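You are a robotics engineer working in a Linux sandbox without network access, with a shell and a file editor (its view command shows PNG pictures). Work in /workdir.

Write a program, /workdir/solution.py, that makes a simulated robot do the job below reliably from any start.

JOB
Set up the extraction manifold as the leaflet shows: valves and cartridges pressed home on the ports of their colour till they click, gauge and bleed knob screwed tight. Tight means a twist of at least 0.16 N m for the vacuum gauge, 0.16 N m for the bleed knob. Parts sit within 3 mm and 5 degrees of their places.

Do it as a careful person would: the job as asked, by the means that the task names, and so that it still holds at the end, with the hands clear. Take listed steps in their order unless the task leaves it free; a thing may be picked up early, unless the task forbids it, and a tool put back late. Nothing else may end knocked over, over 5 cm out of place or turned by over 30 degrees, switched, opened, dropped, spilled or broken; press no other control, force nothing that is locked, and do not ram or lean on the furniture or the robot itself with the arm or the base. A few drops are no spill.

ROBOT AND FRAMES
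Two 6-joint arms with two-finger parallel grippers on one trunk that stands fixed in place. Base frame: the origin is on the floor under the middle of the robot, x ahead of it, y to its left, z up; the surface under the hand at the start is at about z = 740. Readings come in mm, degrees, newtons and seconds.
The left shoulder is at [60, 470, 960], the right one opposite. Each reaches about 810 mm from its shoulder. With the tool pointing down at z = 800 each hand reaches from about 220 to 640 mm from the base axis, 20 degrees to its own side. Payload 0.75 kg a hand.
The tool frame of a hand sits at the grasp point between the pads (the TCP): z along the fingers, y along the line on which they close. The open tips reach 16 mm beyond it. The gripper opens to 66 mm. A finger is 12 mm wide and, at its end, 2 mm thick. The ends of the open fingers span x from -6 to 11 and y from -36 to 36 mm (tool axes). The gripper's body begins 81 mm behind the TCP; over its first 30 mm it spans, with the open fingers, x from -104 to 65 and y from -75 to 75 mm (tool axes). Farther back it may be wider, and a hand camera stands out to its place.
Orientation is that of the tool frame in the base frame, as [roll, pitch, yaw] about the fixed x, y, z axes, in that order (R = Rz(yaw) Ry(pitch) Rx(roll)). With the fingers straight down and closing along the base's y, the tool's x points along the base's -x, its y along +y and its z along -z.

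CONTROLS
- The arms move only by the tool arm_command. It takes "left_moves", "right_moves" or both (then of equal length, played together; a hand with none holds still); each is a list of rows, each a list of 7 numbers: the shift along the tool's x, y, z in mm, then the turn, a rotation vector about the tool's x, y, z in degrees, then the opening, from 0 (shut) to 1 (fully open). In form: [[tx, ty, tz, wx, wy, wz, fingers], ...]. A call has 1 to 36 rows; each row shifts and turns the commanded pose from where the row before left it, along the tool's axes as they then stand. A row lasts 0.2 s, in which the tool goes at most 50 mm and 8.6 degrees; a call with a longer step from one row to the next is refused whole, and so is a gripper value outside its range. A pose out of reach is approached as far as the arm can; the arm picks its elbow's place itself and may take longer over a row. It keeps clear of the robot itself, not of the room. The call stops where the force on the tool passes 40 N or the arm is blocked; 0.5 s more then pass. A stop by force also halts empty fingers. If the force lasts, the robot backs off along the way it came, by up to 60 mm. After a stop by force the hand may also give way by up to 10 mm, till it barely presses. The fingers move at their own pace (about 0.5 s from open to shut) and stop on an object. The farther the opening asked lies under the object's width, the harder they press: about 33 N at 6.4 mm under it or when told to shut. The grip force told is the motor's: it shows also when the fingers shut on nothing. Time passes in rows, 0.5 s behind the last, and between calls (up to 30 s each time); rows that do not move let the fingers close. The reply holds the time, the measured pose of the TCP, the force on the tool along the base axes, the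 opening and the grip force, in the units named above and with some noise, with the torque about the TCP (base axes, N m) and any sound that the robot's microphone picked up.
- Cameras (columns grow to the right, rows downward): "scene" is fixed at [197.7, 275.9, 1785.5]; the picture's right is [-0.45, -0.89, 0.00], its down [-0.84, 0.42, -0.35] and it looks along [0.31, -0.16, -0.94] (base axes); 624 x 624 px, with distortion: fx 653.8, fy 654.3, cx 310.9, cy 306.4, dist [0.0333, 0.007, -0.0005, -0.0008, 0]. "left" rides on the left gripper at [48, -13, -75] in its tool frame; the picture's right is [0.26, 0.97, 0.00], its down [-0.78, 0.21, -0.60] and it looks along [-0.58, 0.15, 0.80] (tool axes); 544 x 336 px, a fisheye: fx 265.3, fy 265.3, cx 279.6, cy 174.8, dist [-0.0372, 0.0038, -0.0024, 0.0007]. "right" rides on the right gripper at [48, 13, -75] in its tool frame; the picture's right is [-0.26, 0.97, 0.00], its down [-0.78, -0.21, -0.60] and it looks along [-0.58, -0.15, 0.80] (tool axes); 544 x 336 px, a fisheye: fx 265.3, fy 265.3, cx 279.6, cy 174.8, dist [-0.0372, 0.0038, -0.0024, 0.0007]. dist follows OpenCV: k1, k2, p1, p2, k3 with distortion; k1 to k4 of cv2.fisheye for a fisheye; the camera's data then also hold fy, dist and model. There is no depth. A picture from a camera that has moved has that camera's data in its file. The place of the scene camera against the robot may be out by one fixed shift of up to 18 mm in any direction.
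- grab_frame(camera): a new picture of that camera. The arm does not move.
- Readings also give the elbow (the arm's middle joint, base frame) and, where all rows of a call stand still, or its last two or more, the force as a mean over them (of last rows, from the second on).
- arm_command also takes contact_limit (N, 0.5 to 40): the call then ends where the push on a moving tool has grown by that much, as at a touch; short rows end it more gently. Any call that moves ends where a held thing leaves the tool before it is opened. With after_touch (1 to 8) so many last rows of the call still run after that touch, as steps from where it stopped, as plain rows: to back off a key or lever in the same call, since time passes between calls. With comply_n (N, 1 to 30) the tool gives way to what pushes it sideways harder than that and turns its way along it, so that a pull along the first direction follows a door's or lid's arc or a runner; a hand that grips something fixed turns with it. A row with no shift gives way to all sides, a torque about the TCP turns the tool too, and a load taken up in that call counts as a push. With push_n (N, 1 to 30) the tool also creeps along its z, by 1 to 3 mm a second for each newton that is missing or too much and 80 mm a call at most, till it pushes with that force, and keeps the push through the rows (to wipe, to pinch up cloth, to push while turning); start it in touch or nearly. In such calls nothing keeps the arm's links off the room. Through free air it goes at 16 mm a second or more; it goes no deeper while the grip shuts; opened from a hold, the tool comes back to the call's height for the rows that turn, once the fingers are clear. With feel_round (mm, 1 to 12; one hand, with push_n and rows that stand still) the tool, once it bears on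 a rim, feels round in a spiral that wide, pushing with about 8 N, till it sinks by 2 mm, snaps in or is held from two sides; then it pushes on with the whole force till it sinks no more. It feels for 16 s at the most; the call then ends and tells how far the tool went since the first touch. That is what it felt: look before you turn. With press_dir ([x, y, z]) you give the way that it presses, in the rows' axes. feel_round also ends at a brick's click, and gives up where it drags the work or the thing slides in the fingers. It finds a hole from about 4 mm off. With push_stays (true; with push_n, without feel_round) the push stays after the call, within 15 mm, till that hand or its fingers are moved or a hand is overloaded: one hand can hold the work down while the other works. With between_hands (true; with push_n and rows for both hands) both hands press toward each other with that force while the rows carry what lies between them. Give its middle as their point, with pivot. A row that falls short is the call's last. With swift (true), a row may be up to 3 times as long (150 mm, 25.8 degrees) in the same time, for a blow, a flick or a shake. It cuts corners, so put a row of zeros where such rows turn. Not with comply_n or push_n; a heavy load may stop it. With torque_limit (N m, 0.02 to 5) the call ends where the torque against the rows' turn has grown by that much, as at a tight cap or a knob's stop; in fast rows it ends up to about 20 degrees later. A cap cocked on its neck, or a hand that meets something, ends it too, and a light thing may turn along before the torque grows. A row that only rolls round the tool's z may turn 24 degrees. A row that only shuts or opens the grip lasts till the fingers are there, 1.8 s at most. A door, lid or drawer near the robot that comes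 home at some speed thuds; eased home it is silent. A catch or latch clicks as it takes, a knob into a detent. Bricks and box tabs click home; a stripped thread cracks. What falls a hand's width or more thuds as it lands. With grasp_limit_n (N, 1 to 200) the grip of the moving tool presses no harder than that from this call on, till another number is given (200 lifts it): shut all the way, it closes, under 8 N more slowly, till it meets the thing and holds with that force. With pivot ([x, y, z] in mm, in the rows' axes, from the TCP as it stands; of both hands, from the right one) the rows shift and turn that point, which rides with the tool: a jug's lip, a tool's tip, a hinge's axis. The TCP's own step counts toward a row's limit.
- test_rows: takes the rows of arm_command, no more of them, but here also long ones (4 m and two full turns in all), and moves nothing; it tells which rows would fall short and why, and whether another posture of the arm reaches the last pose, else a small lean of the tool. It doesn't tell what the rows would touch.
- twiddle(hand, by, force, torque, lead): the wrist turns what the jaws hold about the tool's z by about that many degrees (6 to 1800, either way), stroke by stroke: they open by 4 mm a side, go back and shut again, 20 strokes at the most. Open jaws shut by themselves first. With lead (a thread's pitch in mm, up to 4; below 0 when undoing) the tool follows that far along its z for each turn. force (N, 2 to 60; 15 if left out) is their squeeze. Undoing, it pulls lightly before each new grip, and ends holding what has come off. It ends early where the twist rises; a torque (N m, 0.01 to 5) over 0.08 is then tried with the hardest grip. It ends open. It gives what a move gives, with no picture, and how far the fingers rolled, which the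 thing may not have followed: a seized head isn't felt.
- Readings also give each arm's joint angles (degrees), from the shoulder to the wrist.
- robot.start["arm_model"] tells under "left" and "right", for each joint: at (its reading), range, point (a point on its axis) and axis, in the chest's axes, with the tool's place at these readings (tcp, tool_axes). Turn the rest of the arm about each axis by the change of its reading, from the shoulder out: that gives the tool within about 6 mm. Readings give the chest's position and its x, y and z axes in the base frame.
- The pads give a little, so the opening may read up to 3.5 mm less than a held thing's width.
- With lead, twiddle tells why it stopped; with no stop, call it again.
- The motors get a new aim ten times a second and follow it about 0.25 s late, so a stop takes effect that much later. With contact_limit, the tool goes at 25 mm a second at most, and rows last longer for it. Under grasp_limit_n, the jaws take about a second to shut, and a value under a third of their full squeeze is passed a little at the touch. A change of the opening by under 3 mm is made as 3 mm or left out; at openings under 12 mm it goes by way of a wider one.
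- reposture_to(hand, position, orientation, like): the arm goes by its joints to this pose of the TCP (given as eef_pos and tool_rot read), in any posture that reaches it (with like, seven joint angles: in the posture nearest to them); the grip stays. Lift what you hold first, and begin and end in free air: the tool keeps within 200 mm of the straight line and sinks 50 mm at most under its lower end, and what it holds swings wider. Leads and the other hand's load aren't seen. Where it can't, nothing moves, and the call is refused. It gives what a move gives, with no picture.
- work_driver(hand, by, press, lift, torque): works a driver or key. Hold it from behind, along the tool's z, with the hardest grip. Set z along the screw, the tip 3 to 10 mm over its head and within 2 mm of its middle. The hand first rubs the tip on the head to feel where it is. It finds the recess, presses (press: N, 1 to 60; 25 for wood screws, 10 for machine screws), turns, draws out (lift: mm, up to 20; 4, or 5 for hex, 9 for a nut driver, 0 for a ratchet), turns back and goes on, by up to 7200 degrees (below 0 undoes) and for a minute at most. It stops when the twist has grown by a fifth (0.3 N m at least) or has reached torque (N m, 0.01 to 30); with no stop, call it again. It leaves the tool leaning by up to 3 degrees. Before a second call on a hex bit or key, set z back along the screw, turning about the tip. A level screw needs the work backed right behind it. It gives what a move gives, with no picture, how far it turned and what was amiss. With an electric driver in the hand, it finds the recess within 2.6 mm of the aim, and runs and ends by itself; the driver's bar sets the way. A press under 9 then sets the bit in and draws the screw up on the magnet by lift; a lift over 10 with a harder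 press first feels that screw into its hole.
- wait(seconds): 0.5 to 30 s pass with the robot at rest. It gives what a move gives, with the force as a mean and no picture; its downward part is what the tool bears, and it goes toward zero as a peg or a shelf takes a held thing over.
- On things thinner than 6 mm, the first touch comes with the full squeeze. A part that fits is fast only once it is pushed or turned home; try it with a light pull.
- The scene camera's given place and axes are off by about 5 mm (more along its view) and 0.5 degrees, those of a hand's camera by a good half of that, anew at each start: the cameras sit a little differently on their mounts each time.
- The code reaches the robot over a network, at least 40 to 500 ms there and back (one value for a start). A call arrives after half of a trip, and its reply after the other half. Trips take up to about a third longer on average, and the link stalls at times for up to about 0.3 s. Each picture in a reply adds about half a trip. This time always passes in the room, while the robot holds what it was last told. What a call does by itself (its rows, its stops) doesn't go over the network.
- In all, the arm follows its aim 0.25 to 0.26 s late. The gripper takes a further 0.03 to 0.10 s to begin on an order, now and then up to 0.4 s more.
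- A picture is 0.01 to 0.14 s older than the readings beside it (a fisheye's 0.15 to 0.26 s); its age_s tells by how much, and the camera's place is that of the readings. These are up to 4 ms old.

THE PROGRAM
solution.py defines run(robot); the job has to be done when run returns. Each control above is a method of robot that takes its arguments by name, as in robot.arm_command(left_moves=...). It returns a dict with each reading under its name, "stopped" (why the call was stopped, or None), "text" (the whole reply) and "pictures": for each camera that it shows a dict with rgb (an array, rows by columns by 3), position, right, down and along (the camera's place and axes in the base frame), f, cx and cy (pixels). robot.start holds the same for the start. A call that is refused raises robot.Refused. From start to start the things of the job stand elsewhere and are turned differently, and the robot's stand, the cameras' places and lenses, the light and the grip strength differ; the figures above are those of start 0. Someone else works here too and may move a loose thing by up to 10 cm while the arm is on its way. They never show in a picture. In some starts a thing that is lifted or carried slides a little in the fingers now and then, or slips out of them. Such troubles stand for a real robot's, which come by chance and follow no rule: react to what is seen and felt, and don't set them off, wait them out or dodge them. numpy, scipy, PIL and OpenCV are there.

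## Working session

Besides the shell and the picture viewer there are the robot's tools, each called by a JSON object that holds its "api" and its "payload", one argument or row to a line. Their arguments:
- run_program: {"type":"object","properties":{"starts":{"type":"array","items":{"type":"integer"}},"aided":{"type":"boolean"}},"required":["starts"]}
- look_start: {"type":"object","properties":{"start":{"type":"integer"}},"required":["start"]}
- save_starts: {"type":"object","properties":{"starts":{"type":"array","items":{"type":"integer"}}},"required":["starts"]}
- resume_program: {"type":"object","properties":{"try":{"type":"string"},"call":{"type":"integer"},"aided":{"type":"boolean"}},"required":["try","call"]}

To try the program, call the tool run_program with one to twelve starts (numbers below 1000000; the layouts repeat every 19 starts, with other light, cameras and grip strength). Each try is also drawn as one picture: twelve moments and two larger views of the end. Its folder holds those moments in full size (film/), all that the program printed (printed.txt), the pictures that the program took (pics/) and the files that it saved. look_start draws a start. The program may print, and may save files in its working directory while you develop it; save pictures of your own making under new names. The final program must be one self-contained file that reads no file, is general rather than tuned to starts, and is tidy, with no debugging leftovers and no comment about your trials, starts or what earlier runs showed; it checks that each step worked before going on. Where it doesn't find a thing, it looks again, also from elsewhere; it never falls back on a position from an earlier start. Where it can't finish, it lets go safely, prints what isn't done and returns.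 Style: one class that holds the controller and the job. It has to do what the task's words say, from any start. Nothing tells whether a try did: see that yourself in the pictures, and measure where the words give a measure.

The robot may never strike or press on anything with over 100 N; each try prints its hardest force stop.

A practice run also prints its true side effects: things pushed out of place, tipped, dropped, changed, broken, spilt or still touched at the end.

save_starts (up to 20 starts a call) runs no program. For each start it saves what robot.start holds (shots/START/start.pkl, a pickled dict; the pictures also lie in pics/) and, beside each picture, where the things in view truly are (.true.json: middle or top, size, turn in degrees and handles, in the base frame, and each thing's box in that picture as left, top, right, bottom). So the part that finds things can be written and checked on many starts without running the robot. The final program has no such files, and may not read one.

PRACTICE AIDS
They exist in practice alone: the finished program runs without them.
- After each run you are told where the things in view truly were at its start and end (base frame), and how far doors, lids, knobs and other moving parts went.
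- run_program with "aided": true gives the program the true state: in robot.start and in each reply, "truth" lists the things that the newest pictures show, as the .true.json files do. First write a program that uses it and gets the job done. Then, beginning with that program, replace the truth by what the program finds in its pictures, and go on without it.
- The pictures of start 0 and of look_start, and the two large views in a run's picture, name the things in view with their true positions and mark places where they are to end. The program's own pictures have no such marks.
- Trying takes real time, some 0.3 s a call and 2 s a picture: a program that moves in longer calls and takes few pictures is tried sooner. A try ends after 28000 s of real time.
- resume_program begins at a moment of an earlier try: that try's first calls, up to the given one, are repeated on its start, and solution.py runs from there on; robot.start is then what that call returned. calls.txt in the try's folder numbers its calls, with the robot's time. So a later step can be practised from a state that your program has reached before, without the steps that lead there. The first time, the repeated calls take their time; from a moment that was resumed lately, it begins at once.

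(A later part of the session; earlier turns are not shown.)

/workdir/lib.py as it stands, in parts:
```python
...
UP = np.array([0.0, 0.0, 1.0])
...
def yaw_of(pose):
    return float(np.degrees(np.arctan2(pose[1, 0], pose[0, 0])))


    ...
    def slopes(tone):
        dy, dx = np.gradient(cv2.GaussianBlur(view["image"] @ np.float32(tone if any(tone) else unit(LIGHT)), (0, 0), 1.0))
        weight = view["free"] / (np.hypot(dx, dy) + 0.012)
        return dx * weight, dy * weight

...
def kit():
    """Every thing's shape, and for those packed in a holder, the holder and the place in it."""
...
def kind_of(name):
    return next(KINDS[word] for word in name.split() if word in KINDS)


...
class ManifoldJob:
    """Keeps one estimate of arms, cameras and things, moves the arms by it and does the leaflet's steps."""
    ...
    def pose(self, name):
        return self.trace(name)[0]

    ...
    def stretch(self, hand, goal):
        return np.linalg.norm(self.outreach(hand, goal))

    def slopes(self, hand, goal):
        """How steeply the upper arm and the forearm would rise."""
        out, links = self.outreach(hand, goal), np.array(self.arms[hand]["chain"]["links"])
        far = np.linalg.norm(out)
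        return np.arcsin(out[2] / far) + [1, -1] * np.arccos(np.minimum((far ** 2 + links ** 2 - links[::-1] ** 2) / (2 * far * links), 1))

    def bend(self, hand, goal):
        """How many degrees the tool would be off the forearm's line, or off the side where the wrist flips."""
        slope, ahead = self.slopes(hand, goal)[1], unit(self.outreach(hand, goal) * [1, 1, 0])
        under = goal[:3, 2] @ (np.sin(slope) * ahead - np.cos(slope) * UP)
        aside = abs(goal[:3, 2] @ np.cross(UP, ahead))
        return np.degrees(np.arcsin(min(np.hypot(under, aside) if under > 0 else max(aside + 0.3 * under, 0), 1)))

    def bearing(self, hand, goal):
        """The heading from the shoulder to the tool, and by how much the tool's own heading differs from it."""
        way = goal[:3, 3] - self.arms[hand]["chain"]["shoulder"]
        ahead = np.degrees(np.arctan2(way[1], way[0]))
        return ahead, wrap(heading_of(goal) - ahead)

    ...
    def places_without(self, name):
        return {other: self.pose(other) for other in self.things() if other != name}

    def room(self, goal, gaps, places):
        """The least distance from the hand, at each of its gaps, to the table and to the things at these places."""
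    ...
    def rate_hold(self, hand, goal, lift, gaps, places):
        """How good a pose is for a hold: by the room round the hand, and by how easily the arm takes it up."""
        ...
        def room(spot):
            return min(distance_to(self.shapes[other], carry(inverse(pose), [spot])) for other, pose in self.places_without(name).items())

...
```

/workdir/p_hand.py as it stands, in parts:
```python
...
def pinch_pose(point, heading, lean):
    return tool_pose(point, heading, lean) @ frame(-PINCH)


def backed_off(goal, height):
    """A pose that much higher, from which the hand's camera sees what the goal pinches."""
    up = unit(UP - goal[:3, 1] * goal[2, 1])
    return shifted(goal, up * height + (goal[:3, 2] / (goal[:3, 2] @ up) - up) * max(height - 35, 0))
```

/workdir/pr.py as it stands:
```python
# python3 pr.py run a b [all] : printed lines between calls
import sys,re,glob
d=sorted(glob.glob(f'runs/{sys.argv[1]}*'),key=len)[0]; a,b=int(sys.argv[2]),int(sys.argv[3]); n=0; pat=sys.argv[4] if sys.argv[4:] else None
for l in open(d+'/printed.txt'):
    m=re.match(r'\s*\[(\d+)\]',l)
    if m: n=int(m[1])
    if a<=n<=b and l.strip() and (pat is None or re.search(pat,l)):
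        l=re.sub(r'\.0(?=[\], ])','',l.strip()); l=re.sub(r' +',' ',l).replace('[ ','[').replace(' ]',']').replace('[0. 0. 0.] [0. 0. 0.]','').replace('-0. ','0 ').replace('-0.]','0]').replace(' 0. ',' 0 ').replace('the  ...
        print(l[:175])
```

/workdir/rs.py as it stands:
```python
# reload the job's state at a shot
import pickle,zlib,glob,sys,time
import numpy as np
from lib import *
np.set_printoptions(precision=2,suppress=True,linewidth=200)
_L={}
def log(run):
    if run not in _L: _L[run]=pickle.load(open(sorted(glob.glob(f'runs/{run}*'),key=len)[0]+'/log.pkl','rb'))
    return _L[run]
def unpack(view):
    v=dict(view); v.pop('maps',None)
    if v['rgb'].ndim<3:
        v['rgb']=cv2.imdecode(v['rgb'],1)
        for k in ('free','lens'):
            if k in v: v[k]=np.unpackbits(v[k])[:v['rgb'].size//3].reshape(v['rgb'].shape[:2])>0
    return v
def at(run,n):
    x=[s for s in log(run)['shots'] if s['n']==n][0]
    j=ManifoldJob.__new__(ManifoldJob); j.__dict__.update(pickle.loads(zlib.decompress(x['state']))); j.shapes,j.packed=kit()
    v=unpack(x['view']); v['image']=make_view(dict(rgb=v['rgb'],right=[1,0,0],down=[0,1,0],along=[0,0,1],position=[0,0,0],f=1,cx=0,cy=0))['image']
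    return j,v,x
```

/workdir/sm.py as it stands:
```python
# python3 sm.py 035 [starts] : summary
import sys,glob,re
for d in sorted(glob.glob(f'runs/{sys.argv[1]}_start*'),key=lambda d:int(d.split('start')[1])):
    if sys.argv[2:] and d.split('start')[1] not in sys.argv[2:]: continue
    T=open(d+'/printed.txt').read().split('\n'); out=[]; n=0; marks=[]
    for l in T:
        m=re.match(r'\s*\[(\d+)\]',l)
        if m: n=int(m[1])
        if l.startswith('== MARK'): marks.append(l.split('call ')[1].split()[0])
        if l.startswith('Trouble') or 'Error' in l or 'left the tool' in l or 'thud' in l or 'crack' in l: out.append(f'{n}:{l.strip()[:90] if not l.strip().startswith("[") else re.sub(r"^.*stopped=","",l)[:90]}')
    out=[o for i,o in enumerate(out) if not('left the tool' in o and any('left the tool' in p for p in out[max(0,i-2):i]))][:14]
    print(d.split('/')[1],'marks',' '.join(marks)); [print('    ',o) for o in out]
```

```bash
cd /workdir && python3 sm.py 044; for s in 190 192 194 208; do echo "== $s"; grep -v '^$' runs/044_start$s/printed.txt | tail -22 | cut -c1-220; ls runs/044_start$s | tr '\n' ' '; done
```

```text
044_start190 marks 16 60 95 128 167 207 210
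     207:Trouble: the knob lies out of reach.
     207:Trouble: the knob lies out of reach.
     207:Trouble: the knob lies out of reach.
     207:Trouble: the knob lies out of reach.
     207:Trouble: the knob lies out of reach.
     207:Trouble: GAVE UP
044_start191 marks 13 53 89 125 159 195 274 358 398 482 563 609 651 736 820 870 913 916
044_start192 marks 13 54 92 127 169 204 283 357 360
     357:Trouble: the lid is out of reach.
     357:Trouble: the lid is out of reach.
     357:Trouble: the lid is out of reach.
     357:Trouble: the lid is out of reach.
     357:Trouble: the lid is out of reach.
     357:Trouble: GAVE UP
044_start193 marks 16 63 106 143 180 214 302 367 409 497 586 638 680 778 863 920 970 973
     219:Trouble: the knob is not where it was.
044_start194 marks 13 50 85 119 160 193 272 364 410 532
     291:stopped in row 7 (right hand): the held thing left the tool; the commanded pose is now the
     291:Trouble: the gauge slipped out of the fingers.
     457:Trouble: the yellow valve is not in the fingers.
     473:Trouble: the yellow valve is not in the fingers.
     492:Trouble: the yellow valve is not in the fingers.
     507:Trouble: the yellow valve is not in the fingers.
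     523:Trouble: the yellow valve is not in the fingers.
     523:Trouble: GAVE UP
044_start196 marks 13 70 107 141 177 209 293 362 402 480 561 606 646 732 819 862 902 905
044_start199 marks 13 53 91 134 170 213 288 362 434 519 601 640 680 760 842 888 923 926
     388:stopped in row 21 (left hand): the held thing left the tool; the commanded pose is now the
     388:Trouble: the lid slipped out of the fingers.
044_start200 marks 13 59 93 126 160 195 276 343 385 467 552 595 637 723 803 848 888 891
044_start202 marks 13 55 96 131 167 207 280 350 396 484 565 604 651 738 816 855 921 924
044_start203 marks 13 55 90 126 169 205 293 376 423 506 591 638 679 766 857 902 944 947
     303:Trouble: the gauge is not where it was.
044_start205 marks 13 58 99 135 167 201 285 355 397 479 561 613 648 736 829 867 916 919
044_start208 marks 21 66 102 139 173 209 289 296
     289:Trouble: the gauge is out of reach.
     289:Trouble: the gauge is out of reach.
     289:Trouble: the gauge is out of reach.
     289:Trouble: the gauge is out of reach.
     289:Trouble: the gauge is out of reach.
     289:Trouble: GAVE UP
== 190
  [188] left  rack: ok 0.65/53/s1 0.70/57/s0 [-0.   0.2 -0. ] [0.  0.  0.1] 
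  [190] left  vial 4: ok 0.88/113/s1 0.84/109/s0 [-0.1 -0.  -0.1] [0.  0.1 0.1] true [534.0, 145.0, 827.0] yaw -169.0 tilt 1 z [791.0, 863.0] est-true [1.3 3.4 0.9]
  [190] left  tank: ok 0.92/163/s3 0.92/163/s2 [-0.3 -0.3  0.5] [0.2 0.1 0. ] 
  [190] left  rack: ok 0.61/42/s0 0.61/42/s0 [-0.   0.1 -0. ] [-0. -0. -0.] 
  [192] left  vial 4: ok 0.76/93/s0 0.76/93/s0 [-0.1 -0.  -0.1] [ 0.   0.1 -0. ] true [533.0, 145.0, 820.0] yaw -170.0 tilt 1 z [784.0, 856.0] est-true [ 1.1  3.5 -0.1]
  [192] left  tank: ok 0.80/138/s15 0.81/139/s3 [ 0.7 -1.1  0.5] [-0.1  0.   0.2] 
  [192] left  rack: ok 0.61/43/s1 0.72/51/s1 [ 0.6  0.4 -0.1] [-0.  -0.  -0.2] 
  [199] left  vial 4: ok 0.76/65/s0 0.81/69/s0 [-0.   0.1 -0.1] [0.1 0.  0. ] true [534.0, 144.0, 808.0] yaw -170.0 tilt 2 z [771.0, 844.0] est-true [ 1.2  4.  -1.2]
  [199] left  tank: ok 0.91/150/s10 0.90/148/s3 [-0.6  0.8 -0.6] [ 0.1  0.  -0. ] 
  [199] left  rack: ok 0.72/49/s2 0.75/51/s0 [-0.3 -0.1 -0. ] [0. 0. 0.] 
  [207] left  tank: ok 0.83/268/s0 0.83/269/s0 [ 0.   0.3 -0.2] [ 0.  0. -0.] 
  [207] left  rack: ok 0.88/105/s2 0.88/105/s1 [ 0.8 -0.9 -0. ] [-0.  -0.  -0.4] 
  [207] left  vial 4: ok 0.79/93/s0 0.82/96/s1 [ 0.1  0.3 -0. ] [ 0.1 -0.1 -0. ] 
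== MARK vial 4 into the rack call 207 t=372.6
Trouble: the knob lies out of reach.
Trouble: the knob lies out of reach.
Trouble: the knob lies out of reach.
Trouble: the knob lies out of reach.
Trouble: the knob lies out of reach.
Trouble: GAVE UP
UNSURE []
== MARK end call 210 t=382.6
calls.txt film film.png log.pkl pics printed.txt solution.py state_128.txt state_16.txt state_167.txt state_207.txt state_210.txt state_60.txt state_95.txt == 192
  [336] right tank: ok 0.86/30/s1 0.86/31/s1 [ 0.4 -0.1  0.1] [-0.   0.  -0.1] 
  [336] right gauge: ok 0.75/49/s0 0.74/49/s0 [-0.2 -0.  -0.4] [ 0.  -0.1 -0.1] 
gauge 1.8 [-0.02, 0.08, 0.05, 0.0] true [566.0, -74.0, 808.0] yaw 165.0 tilt 0 z [792.0, 825.0] est-true [ 4.7 -1.7  0.5]
  [341] right tank: ok 0.94/31/s0 0.94/31/s0 [0.3 0.1 0.1] [-0.  0. -0.] 
  [341] right gauge: ok 0.73/49/s1 0.76/51/s1 [-0.2  0.  -0.7] [-0.1 -0.   0. ] 
gauge 1.1 [0.03, 0.05, 0.06, 0.05] true [566.0, -74.0, 808.0] yaw -60.0 tilt 0 z [791.0, 824.0] est-true [ 4.7 -1.6 -0.2]
  [346] right tank: ok 0.94/29/s0 0.94/30/s0 [ 0.  0. -0.] [ 0.  0. -0.] 
  [346] right gauge: ok 0.75/51/s1 0.75/51/s1 [-0.1  0.  -0.8] [-0.1 -0.  -0. ] 
gauge 0.4 [0.01, 0.03, 0.03, 0.12] true [566.0, -74.0, 807.0] yaw 70.0 tilt 0 z [791.0, 824.0] est-true [ 4.6 -1.6  0.1]
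  [351] right tank: ok 0.94/29/s0 0.94/29/s0 [0.2 0.  0.1] [ 0.  0. -0.] 
  [351] right gauge: ok 0.76/50/s0 0.76/50/s0 [ 0.2  0.  -0.2] [0. 0. 0.] 
gauge firm [0.02, 0.02, 0.03, 0.06, 0.31, 0.27] true [567.0, -74.0, 807.0] yaw -121.0 tilt 0 z [790.0, 823.0] est-true [ 3.9 -1.5 -0.2]
  [357] right tank: ok 0.95/180/s3 0.96/179/s2 [-1.3  0.2  0.8] [0.3 0.2 0.4] 
== MARK gauge screwed tight call 357 t=1019.5
Trouble: the lid is out of reach.
Trouble: the lid is out of reach.
Trouble: the lid is out of reach.
Trouble: the lid is out of reach.
Trouble: the lid is out of reach.
Trouble: GAVE UP
UNSURE []
== MARK end call 360 t=1030.9
calls.txt film film.png log.pkl pics printed.txt solution.py state_127.txt state_13.txt state_169.txt state_204.txt state_283.txt state_357.txt state_360.txt state_54.txt state_92.txt == 194
  [503] left  lid: ok 0.92/112/s3 0.92/112/s1 [-0.3 -1.  -0.4] [-0.1  0.1  0.1] 
  [503] left  yellow valve: FAIL 0.05/4/s0 0.11/8/s0 [0. 0. 0.] [0. 0. 0.] true [512.0, -18.0, 865.0] yaw 153.0 tilt 90 z [855.0, 874.0] est-true [22.9 15.   4.6]
  [505] left  lid: ok 0.80/102/s5 0.80/102/s1 [0.4 0.9 0.1] [ 0.1  0.  -0.1] 
  [505] left  yellow valve: FAIL 0.06/4/s0 0.08/5/s0 [0. 0. 0.] [0. 0. 0.] true [512.0, -18.0, 865.0] yaw 153.0 tilt 90 z [855.0, 874.0] est-true [23.  15.4  4.5]
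  [507] left  lid: ok 0.72/99/s1 0.75/104/s0 [-0.2 -0.2 -0. ] [ 0.   0.1 -0. ] 
  [507] left  yellow valve: FAIL 0.12/8/s1 0.07/5/s0 [0. 0. 0.] [0. 0. 0.] true [512.0, -18.0, 865.0] yaw 153.0 tilt 90 z [855.0, 874.0] est-true [22.9 15.3  4.6]
Trouble: the yellow valve is not in the fingers.
  [514] scene lid: ok 0.96/265/s0 [-0.  -0.2  0. ] [0. 0. 0.] 
plan yellow valve {'at': 24.0, 'to': -55.0, 'ease': 6.5, 'score': 8.7}
pick yellow valve 14.048785256650035 44 [  0.6   0.5 100. ]
  [517] left  lid: ok 0.91/147/s1 0.90/148/s0 [ 0.8 -0.5  0.3] [-0.1 -0.   0. ] 
  [517] left  yellow valve: FAIL 0.08/6/s0 0.09/7/s0 [0. 0. 0.] [0. 0. 0.] true [512.0, -18.0, 865.0] yaw 153.0 tilt 90 z [855.0, 874.0] est-true [23.1 15.   4.7]
  [519] left  lid: ok 0.90/104/s4 0.90/104/s2 [-0.1  0.8 -0.9] [ 0.1  0.  -0. ] 
  [519] left  yellow valve: FAIL 0.11/8/s1 0.12/9/s1 [0. 0. 0.] [0. 0. 0.] true [512.0, -18.0, 865.0] yaw 153.0 tilt 90 z [855.0, 874.0] est-true [23.1 15.4  4.5]
  [521] left  lid: ok 0.78/102/s2 0.79/103/s1 [ 0.  -0.3  0.6] [0. 0. 0.] 
  [521] left  yellow valve: FAIL 0.03/2/s0 0.03/2/s0 [0. 0. 0.] [0. 0. 0.] true [512.0, -18.0, 865.0] yaw 153.0 tilt 90 z [855.0, 874.0] est-true [23.1 15.2  4.6]
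  [523] left  lid: ok 0.70/97/s5 0.71/96/s1 [ 0.1  0.5 -0.6] [ 0.   0.  -0.1] 
  [523] left  yellow valve: FAIL 0.09/6/s0 0.10/7/s0 [0. 0. 0.] [0. 0. 0.] true [512.0, -18.0, 865.0] yaw 153.0 tilt 90 z [855.0, 874.0] est-true [23.1 15.4  4.5]
Trouble: the yellow valve is not in the fingers.
Trouble: GAVE UP
UNSURE []
== MARK end call 532 t=1286.1
calls.txt film film.png log.pkl pics printed.txt solution.py state_119.txt state_13.txt state_160.txt state_193.txt state_272.txt state_364.txt state_410.txt state_50.txt state_532.txt state_85.txt == 208
  [267] right knob: ok 0.91/29/s2 0.88/28/s1 [ 0.1  0.1 -1.3] [-0.1 -0.1 -0. ] 
knob 2.7 [0.07, 0.08, 0.07, 0.08] true [501.0, -74.0, 802.0] yaw -81.0 tilt 0 z [793.0, 812.0] est-true [ 0.4 -0.6  0.2]
  [272] right tank: ok 0.67/84/s0 0.71/90/s1 [-0.1  0.2  0.2] [ 0. -0. -0.] 
  [272] right knob: ok 0.88/28/s2 0.81/26/s1 [ 0.1 -0.  -1.3] [-0.1 -0.1 -0. ] 
knob 1.5 [0.08, 0.07, 0.1, 0.11] true [501.0, -74.0, 801.0] yaw -82.0 tilt 0 z [791.0, 810.0] est-true [ 0.4 -0.5 -0. ]
  [277] right tank: ok 0.66/84/s0 0.73/96/s1 [ 0.9  0.1 -0.1] [0.  0.  0.5] 
  [277] right knob: ok 0.61/19/s5 0.93/28/s3 [-1.6  0.2 -1.3] [ 0.  -0.1 -0. ] 
knob 0.2 [0.07, 0.1, 0.09, 0.24] true [501.0, -74.0, 800.0] yaw -54.0 tilt 0 z [790.0, 809.0] est-true [ 0.7 -0.5 -0.4]
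  [282] right tank: ok 0.64/72/s0 0.65/73/s0 [ 0.  -0.1 -0.1] [-0. -0. -0.] 
  [282] right knob: ok 0.93/28/s0 0.93/28/s0 [ 0.   0.1 -0.1] [-0.1 -0.  -0. ] 
knob 0.1 [0.15, 0.23, 0.23, 0.22] true [501.0, -74.0, 800.0] yaw -58.0 tilt 0 z [790.0, 809.0] est-true [ 0.7 -0.4 -0.5]
knob firm [0.24, 0.28, 0.24] true [501.0, -74.0, 800.0] yaw -69.0 tilt 0 z [790.0, 809.0] est-true [ 0.7 -0.4 -0.5]
  [289] right tank: ok 0.84/187/s3 0.85/188/s2 [-2.2  0.8  0. ] [ 0.1  0.1 -0.2] 
== MARK knob screwed tight call 289 t=720.7
Trouble: the gauge is out of reach.
Trouble: the gauge is out of reach.
Trouble: the gauge is out of reach.
Trouble: the gauge is out of reach.
Trouble: the gauge is out of reach.
Trouble: GAVE UP
UNSURE []
== MARK end call 296 t=758.9
calls.txt film film.png log.pkl pics printed.txt solution.py state_102.txt state_139.txt state_173.txt state_209.txt state_21.txt state_289.txt state_296.txt state_66.txt 
```

```bash
cd /workdir && python3 pr.py 044_start190 0 17 | cut -c1-200; echo; python3 pr.py 044_start208 0 22 | cut -c1-200; echo; python3 pr.py 044_start194 410 458 | cut -c1-230
```

```text
[4] left left: ok 1.00/84/s1 [-1.5 1.3 1.5] [-0.1 -0.1 0.1]
[6] left left: ok 1.00/61/s0 [0. 0 0.] [0 0 0]
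[10] right right: ok 1.00/84/s1 [-1.8 -0.1 3.2] [0 0 0]
[12] right right: ok 1.00/60/s0 [0. 0 0.] [0 0 0]
[13] scene tank: ok 0.98/354/s2 [-2.6 1.4 8.5] [-0.4 -0.3 0.]
[13] scene rack: ok 1.00/204/s0 [-0.3 -0.2 1.8] [0.1 0 0.]
[13] scene stand: ok 0.78/559/s0 [0.1 -0.1 -0.5] [0. 0.2 0]
[13] scene lid: ok 0.99/294/s0 [-0.5 -0.1 1.] [0.1 -0.1 0.]
[13] scene tray: ok 0.95/801/s1 [0.5 -0.9 -1.8] [0.1 0 0.]
[13] scene gauge: ok 0.87/82/s0 [0 0 0.1] [0 0 0]
[13] scene knob: FAIL 0.56/10/s0  true [661, -311, 750] yaw -106 tilt 0 z [740, 759] e-t [-162.6 128.6 -0.5]
[16] right knob: ok 0.95/18/s0 [0. -0.1 -0.1] [-0.2 0 0.7]
== MARK surveyed call 16 t=58.4
plan rack {'at': 73, 'to': -30, 'ease': 6.5, 'score': 10.1}

[4] left left: ok 1.00/84/s3 [2.8 2.6 -2.6] [0. -0.3 0.1]
[6] left left: ok 1.00/63/s0 [0. 0 0] [0. -0.1 0]
[10] right right: ok 1.00/84/s1 [0.3 -0.7 1.8] [0. 0.2 0.1]
[12] right right: ok 1.00/65/s0 [0.1 0 0] [0 0.1 0]
[13] scene tank: ok 0.81/297/s1 [-6.3 -8.8 7.6] [0.2 0 0.]
[13] scene stand: ok 0.77/480/s0 [-0.8 -1.3 0.9] [0 -0.1 0]
[13] scene lid: ok 0.96/272/s0 [-0.2 -0.2 0.1] [0 0 0]
[13] scene gauge: ok 0.59/26/s1 [13.1 20. 0.4] [0. 0 0]
[13] scene knob: ok 1.00/49/s0 [0.2 0.2 -0.2] [0. 0 0]
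[16] left rack: ok 1.00/200/s1 [-0.4 0.3 1.4] [1.1 -1.3 0.7]
[21] right tray: ok 0.93/704/s2 [4.9 1.5 -8.] [1.5 1.8 0.5]
== MARK surveyed call 21 t=91.0
plan rack {'at': 73, 'to': -30, 'ease': 6.2, 'score': 9.5}

[410] left tank: FAIL None None 
[410] left lid: ok 0.95/250/s3 0.94/247/s1 [0.6 -1.2 -1.3] [0.5 0.1 -0.1]
== MARK lid onto the tank call 410 t=1000.6
plan yellow valve {'at': 24, 'to': 45, 'ease': 6.1, 'score': 9.1}
pick yellow valve 104.63990445766159 36 [0. 0 100.]
[414] right tray: ok 0.96/752/s2 0.95/750/s1 [-0.7 -0.1 -1.2] [0.2 0.2 0.3]
[416] right tray: ok 0.95/620/s0 0.96/621/s0 [0.1 0.1 0] [0. 0 0.]
[418] right tray: ok 0.89/481/s10 0.90/485/s5 [0.8 0.3 0.7] [0.1 -0.2 -0.1]
[420] right tray: ok 0.84/352/s12 0.85/358/s6 [-0.9 -0.2 -0.8] [-0.1 0.2 0.]
[425] right yellow valve: ok 0.90/35/s1 0.97/38/s0 [-0.2 0.4 0.5] [0.4 0.7 0.] true [487, -181, 765] yaw -115 tilt 0 z [749, 781] e-t [-2.5 3.3 0.2]
[427] right yellow valve: ok 0.85/34/s0 0.90/36/s0 [-0.1 -0.1 0] [-0.1 0.5 0] true [486, -182, 782] yaw -115 tilt 0 z [766, 797] e-t [-3. 3.2 -0.3]
[429] right yellow valve: ok 0.79/31/s0 0.79/31/s0 [0. 0.1 0.] [0. 0.1 0.] true [523, -20, 943] yaw -60 tilt 1 z [928, 959] e-t [-3.3 3.1 0.9]
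[429] right lid: ok 0.91/230/s1 0.91/231/s1 [-1.2 -0.1 -0.1] [-0.2 0.2 0.3]
[431] right yellow valve: ok 0.87/34/s0 0.80/32/s0 [0.1 0.1 -0.2] [-0.1 0.2 0.] true [538, -7, 885] yaw -60 tilt 1 z [870, 901] e-t [-2.4 4.3 0.5]
[431] right lid: ok 0.86/144/s5 0.86/145/s2 [0.6 0.8 0.7] [0.1 0.1 0.]
[433] right yellow valve: ok 0.90/35/s0 0.82/33/s0 [0.1 0.1 -0.1] [-0.1 0.1 0.] true [539, -6, 880] yaw -60 tilt 1 z [864, 896] e-t [-3. 3.4 -0.2]
[433] right lid: ok 0.86/130/s3 0.87/133/s1 [-0.4 0.2 0.] [0 0 0.1]
[437] right yellow valve: ok 0.68/27/s0 0.77/30/s0 [0.1 0 -0.1] [0 0.1 0.] true [539, -6, 870] yaw -59 tilt 1 z [854, 886] e-t [-3.4 3.7 -0.5]
[437] right lid: ok 0.66/82/s6 0.82/101/s3 [-0.5 -1.1 -0.5] [0. 0 -0.1]
[442] right lid: ok 0.88/212/s2 0.88/212/s1 [-1. -1.4 -0.3] [-0.1 0.1 0.3]
[442] right yellow valve: FAIL 0.05/4/s0 0.11/8/s0  true [512, -18, 865] yaw 153 tilt 90 z [855, 874] e-t [23.1 15.3 4.5]
[444] right lid: ok 0.89/214/s0 0.89/214/s0 [-0.1 -0.1 -0.3] [-0.1 0.1 0]
[444] right yellow valve: FAIL 0.14/10/s0 0.14/10/s0  true [512, -18, 865] yaw 153 tilt 90 z [855, 874] e-t [23.1 15.3 4.5]
[446] right lid: ok 0.89/218/s1 0.89/218/s1 [-1.2 0.1 -0.3] [-0.1 0.1 0.2]
[446] right yellow valve: FAIL 0.12/9/s0 0.13/10/s0  true [512, -18, 865] yaw 153 tilt 90 z [855, 874] e-t [22.9 15.4 4.5]
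plan yellow valve {'at': 24, 'to': -55, 'ease': 6.5, 'score': 8.7}
pick yellow valve 14.109272283988098 44 [0.9 0.1 100.]
[451] left lid: ok 0.89/135/s2 0.89/135/s1 [0.3 1.1 -0.5] [0 0 0.1]
[451] left yellow valve: FAIL 0.08/6/s0 0.08/6/s0  true [512, -18, 865] yaw 153 tilt 90 z [855, 874] e-t [23.1 15.6 4.5]
[453] left lid: ok 0.90/110/s1 0.90/112/s1 [0.2 -0.4 -0.3] [0 0.1 0]
[453] left yellow valve: FAIL 0.11/8/s1 0.10/7/s1  true [512, -18, 865] yaw 153 tilt 90 z [855, 874] e-t [23.2 15.5 4.5]
[455] left lid: ok 0.80/105/s0 0.79/104/s0 [0 0.1 0.1] [0. 0.1 0]
[455] left yellow valve: FAIL 0.05/3/s0 0.06/4/s0  true [512, -18, 865] yaw 153 tilt 90 z [855, 874] e-t [23.2 15.5 4.5]
[457] left lid: ok 0.72/101/s0 0.71/100/s0 [-0.1 -0.1 0.1] [0 0.1 0]
[457] left yellow valve: FAIL 0.08/5/s1 0.08/5/s1  true [512, -18, 865] yaw 153 tilt 90 z [855, 874] e-t [23.2 15.5 4.5]
Trouble: the yellow valve is not in the fingers.
```

```bash
cd /workdir && cat > t92.py <<'E'
from rs import *
import base64
def st(run,n):
    j=ManifoldJob.__new__(ManifoldJob); j.__dict__.update(pickle.loads(zlib.decompress(base64.b64decode(open(f'runs/{run}/state_{n}.txt').read())))); j.shapes,j.packed=kit(); return j
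if __name__=='__main__':
    j=st('044_start190',207); print(j.pose('knob'))
    j=st('044_start192',357); print(j.pose('lid'),j.arms['left']['chain']['shoulder'],j.nodes['left base']['local'], j.pose('tank'))
    P=j.places_without('lid'); k=kind_of('lid')
    for at in (31,36):
      for lean in range(40,75,4):
        for side in (90,-90):
            g=j.pose('lid')@pinch_pose(UP*at,side,lean)
            if abs(j.bearing('left',g)[1])<90: print(at,lean,side,'stretch',j.stretch('left',g).round(),'bend',[j.bend('left',backed_off(g,h)).round() for h in (0,60,120)],'slope',np.degrees(j.slopes('left',g)),'room',round(j.room(g,(13.5,25.5),P),1),'rate',round(j.rate_hold('left',g,20,(13.5,25.5),P),1))
    j=st('044_start208',289); print(j.pose('gauge'),j.pose('tray'))
    P=j.places_without('gauge')
    for at in (23,28,33):
      for lean in range(16,62,8):
        r=[(round(j.rate_hold('right',j.pose('gauge')@pinch_pose(UP*at,h-yaw_of(j.pose('gauge')),lean),20,(44,53),P),1),h) for h in range(-120,121,5)]; print(at,lean,sorted(r)[-3:])
E
python3 t92.py; cat p_hand.py
```

```text
[[   1.     -0.      0.01  552.49]
 [   0.01    0.     -1.   -232.98]
 [   0.      1.      0.    752.54]
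 [   0.      0.      0.      1.  ]]
[[  0.39   0.92  -0.   766.39]
 [ -0.92   0.39   0.   338.44]
 [  0.     0.     1.   740.03]
 [  0.     0.     0.     1.  ]] [ 60.09 470.09 960.  ] [[ 1.    0.   -0.   -0.55]
 [-0.    1.    0.    1.4 ]
 [ 0.   -0.    1.    0.92]
 [ 0.    0.    0.    1.  ]] [[ -0.01   1.     0.   540.87]
 [ -1.    -0.01   0.    68.57]
 [  0.    -0.     1.   740.25]
 [  0.     0.     0.     1.  ]]
31 40 90 stretch 616.0 bend [np.float64(59.0), np.float64(58.0), np.float64(54.0)] slope [-2.45 -2.45] room 23.1 rate -100.0
31 44 90 stretch 608.0 bend [np.float64(56.0), np.float64(50.0), np.float64(50.0)] slope [-3.4 -3.4] room 23.1 rate -100.0
31 48 90 stretch 601.0 bend [np.float64(47.0), np.float64(46.0), np.float64(46.0)] slope [  2.45 -11.44] room 23.1 rate -100.0
31 52 90 stretch 595.0 bend [np.float64(43.0), np.float64(42.0), np.float64(45.0)] slope [  5.09 -16.39] room 23.2 rate -100.0
31 56 90 stretch 590.0 bend [np.float64(40.0), np.float64(41.0), np.float64(45.0)] slope [  6.25 -20.  ] room 20.6 rate -100.0
31 60 90 stretch 586.0 bend [np.float64(39.0), np.float64(41.0), np.float64(47.0)] slope [  6.61 -22.93] room 13.7 rate -100.0
31 64 90 stretch 583.0 bend [np.float64(39.0), np.float64(42.0), np.float64(51.0)] slope [  6.4  -25.39] room 6.8 rate -100.0
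31 68 90 stretch 581.0 bend [np.float64(41.0), np.float64(44.0), np.float64(56.0)] slope [  5.72 -27.46] room 0.1 rate -100.0
31 72 90 stretch 580.0 bend [np.float64(41.0), np.float64(44.0), np.float64(63.0)] slope [  4.63 -29.18] room -6.5 rate -100.0
36 40 90 stretch 616.0 bend [np.float64(59.0), np.float64(58.0), np.float64(55.0)] slope [-1.99 -1.99] room 28.1 rate -100.0
36 44 90 stretch 608.0 bend [np.float64(56.0), np.float64(51.0), np.float64(50.0)] slope [-2.93 -2.93] room 28.1 rate -100.0
36 48 90 stretch 601.0 bend [np.float64(48.0), np.float64(46.0), np.float64(47.0)] slope [  3.2  -11.25] room 28.1 rate -100.0
36 52 90 stretch 595.0 bend [np.float64(43.0), np.float64(43.0), np.float64(45.0)] slope [  5.8  -16.15] room 28.2 rate -100.0
36 56 90 stretch 589.0 bend [np.float64(41.0), np.float64(41.0), np.float64(45.0)] slope [  6.96 -19.75] room 25.6 rate -100.0
36 60 90 stretch 585.0 bend [np.float64(39.0), np.float64(41.0), np.float64(47.0)] slope [  7.34 -22.69] room 18.7 rate -100.0
36 64 90 stretch 582.0 bend [np.float64(39.0), np.float64(42.0), np.float64(51.0)] slope [  7.16 -25.18] room 11.8 rate -100.0
36 68 90 stretch 580.0 bend [np.float64(41.0), np.float64(44.0), np.float64(56.0)] slope [  6.51 -27.28] room 5.1 rate -100.0
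36 72 90 stretch 579.0 bend [np.float64(41.0), np.float64(44.0), np.float64(63.0)] slope [  5.44 -29.03] room -1.5 rate -100.0
[[  1.    -0.     0.   553.23]
 [  0.     1.    -0.   397.68]
 [ -0.     0.     1.   740.01]
 [  0.     0.     0.     1.  ]] [[   0.21    0.98   -0.    441.4 ]
 [  -0.98    0.21   -0.   -244.19]
 [  -0.      0.      1.    739.99]
 [   0.      0.      0.      1.  ]]
23 16 [(-100.0, 110), (-100.0, 115), (-100.0, 120)]
23 24 [(-100.0, 110), (-100.0, 115), (-100.0, 120)]
23 32 [(-100.0, 110), (-100.0, 115), (-100.0, 120)]
23 40 [(-100.0, 110), (-100.0, 115), (-100.0, 120)]
23 48 [(-100.0, 110), (-100.0, 115), (-100.0, 120)]
23 56 [(-100.0, 110), (-100.0, 115), (-100.0, 120)]
28 16 [(-100.0, 110), (-100.0, 115), (-100.0, 120)]
28 24 [(-100.0, 110), (-100.0, 115), (-100.0, 120)]
28 32 [(-100.0, 110), (-100.0, 115), (-100.0, 120)]
28 40 [(-100.0, 110), (-100.0, 115), (-100.0, 120)]
28 48 [(-100.0, 110), (-100.0, 115), (-100.0, 120)]
28 56 [(-100.0, 110), (-100.0, 115), (-100.0, 120)]
33 16 [(-100.0, 110), (-100.0, 115), (-100.0, 120)]
33 24 [(-100.0, 110), (-100.0, 115), (-100.0, 120)]
33 32 [(-100.0, 110), (-100.0, 115), (-100.0, 120)]
33 40 [(-100.0, 110), (-100.0, 115), (-100.0, 120)]
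33 48 [(-100.0, 110), (-100.0, 115), (-100.0, 120)]
33 56 [(-100.0, 110), (-100.0, 115), (-100.0, 120)]


# ---------------------------------------------------------------- the gripper (tool frame; y counts outward from a pad)

FULL_GAP = 66.0
PINCH = np.array([3.5, 0.0, 11.0])
FINGER = [[(0.5, 0, 17), (8.7, 0, 17), (0.5, 2.7, 17), (8.2, 2.7, 17), (-20.2, 5.1, -36), (20, 4.5, -30),
           (15, 16, -15), (-14, 19, -25), (18, 20, -30)],
          [(-20.2, 5.1, -36), (20, 4.5, -30), (18, 20, -30), (-14, 19, -25), (-33, 8, -56), (30, 6, -46),
           (30, 24, -47), (-33, 26, -56), (32, 7, -55), (32, 25, -56), (26, 5, -39), (26, 22, -41)],
          [(x, y, z) for x in (-21, 21) for y in (6, 32) for z in (-56, -81)]]
BODY = [(-30, 30, -75, 75, -125, -81), (-104, -30, -26, 26, -135, -81), (35, 68, -30, 30, -100, -66),
        (-38, 38, -38, 38, -215, -125)]
HOUSING = {"boxes": BODY, "drums": [], "glass": []}


def finger_points(points, side, gap):
    return (np.array(points, float) + [0, gap / 2, 0]) * [1, side, 1]


def finger_outline(gap):
    edges = []
    for side in (1, -1):
        a, b, c, d, e, f = finger_points([(8.69, 0.1, 17), (0.49, 0.1, 17), (-2.53, 0.33, 14), (-20.16, 5.1, -36),
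                                          (8.64, 2.64, 15), (14.49, 15.13, -14)], side, gap)
        inner, front = np.array([0, -side, 0.1]), np.array([1, 0, -1.0])
        edges += [stroke(a, b, [0, -side, 1], inner, inner, DARK, 1.5),
                  stroke(c, d, [-1, -side, 0], inner, inner, DARK, 2.5),
                  stroke(e, f, [1, side, 1], front, front, DARK, 2.0)]
    return shape(edges)


def blank_out(view, points, margin=2):
    """Takes the convex hull of points (camera frame) out of the view's usable area."""
    mask = np.zeros(view["free"].shape, np.uint8)
    hull = cv2.convexHull(np.rint(project(view, points).clip(-2000, 2000)).astype(np.int32))
    cv2.fillConvexPoly(mask, hull, 1)
    cv2.polylines(mask, [hull], True, 1, 2 * margin + 1)
    view["free"] = view["free"] & (mask == 0)


def hull_points(corners, pitch):
    """Points along all lines between the corners."""
    corners = np.array(corners, float)
    lines = [np.linspace(a, b, 2 + int(np.linalg.norm(b - a) / pitch)) for a, b in itertools.combinations(corners, 2)]
    points = np.vstack(lines)
    return points[np.unique(np.rint(points / pitch), axis=0, return_index=True)[1]]


def box_corners(box):
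    return list(itertools.product(box[0:2], box[2:4], box[4:6]))


FINGER_CLOUD = np.vstack([np.vstack([piece, hull_points(piece, pitch)]) for piece, pitch in zip(FINGER, (5, 10, 14))])
BODY_CLOUD = np.vstack([np.vstack([box_corners(box), hull_points(box_corners(box), 22)]) for box in BODY])


@functools.cache
def hand_points(gaps):
    return np.vstack([finger_points(FINGER_CLOUD, side, gap) for side in (1, -1) for gap in gaps] + [BODY_CLOUD])


def distance_to(model, points):
    """The least distance from points (in the model's frame) to its solids; below zero inside."""
    beyond = [np.abs(points - np.reshape(box, (3, 2)).mean(1)) - np.diff(np.reshape(box, (3, 2)))[:, 0] / 2
              for box in model["boxes"] + model["glass"]]
    beyond += [np.stack([np.hypot(points[:, 0] - x, points[:, 1] - y) - radius,
                         np.abs(points[:, 2] - (z0 + z1) / 2) - (z1 - z0) / 2], 1) for x, y, radius, z0, z1 in model["drums"]]
    return min((np.linalg.norm(out.clip(0), axis=1) + np.minimum(out.max(1), 0)).min() for out in beyond)


def solid_corners(model):
    return ([box_corners(box) for box in model["boxes"] + model["glass"]]
            + [np.vstack([circle(x, y, z, radius, DARK)[:, :3] for z in heights]) for x, y, radius, *heights in model["drums"]])


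def tips_of(model):
    """Points on a thing that could poke between the hand's points."""
    return np.vstack([model["edges"][::2, :3], *[(x, y, top) for x, y, _, _, top in model["drums"]]])


def height_of(model):
    return max(solid[-1] for solid in model["boxes"] + model["drums"] + model["glass"])


def pinch_pose(point, heading, lean):
    return tool_pose(point, heading, lean) @ frame(-PINCH)


def backed_off(goal, height):
    """A pose that much higher, from which the hand's camera sees what the goal pinches."""
    up = unit(UP - goal[:3, 1] * goal[2, 1])
    return shifted(goal, up * height + (goal[:3, 2] / (goal[:3, 2] @ up) - up) * max(height - 35, 0))
```

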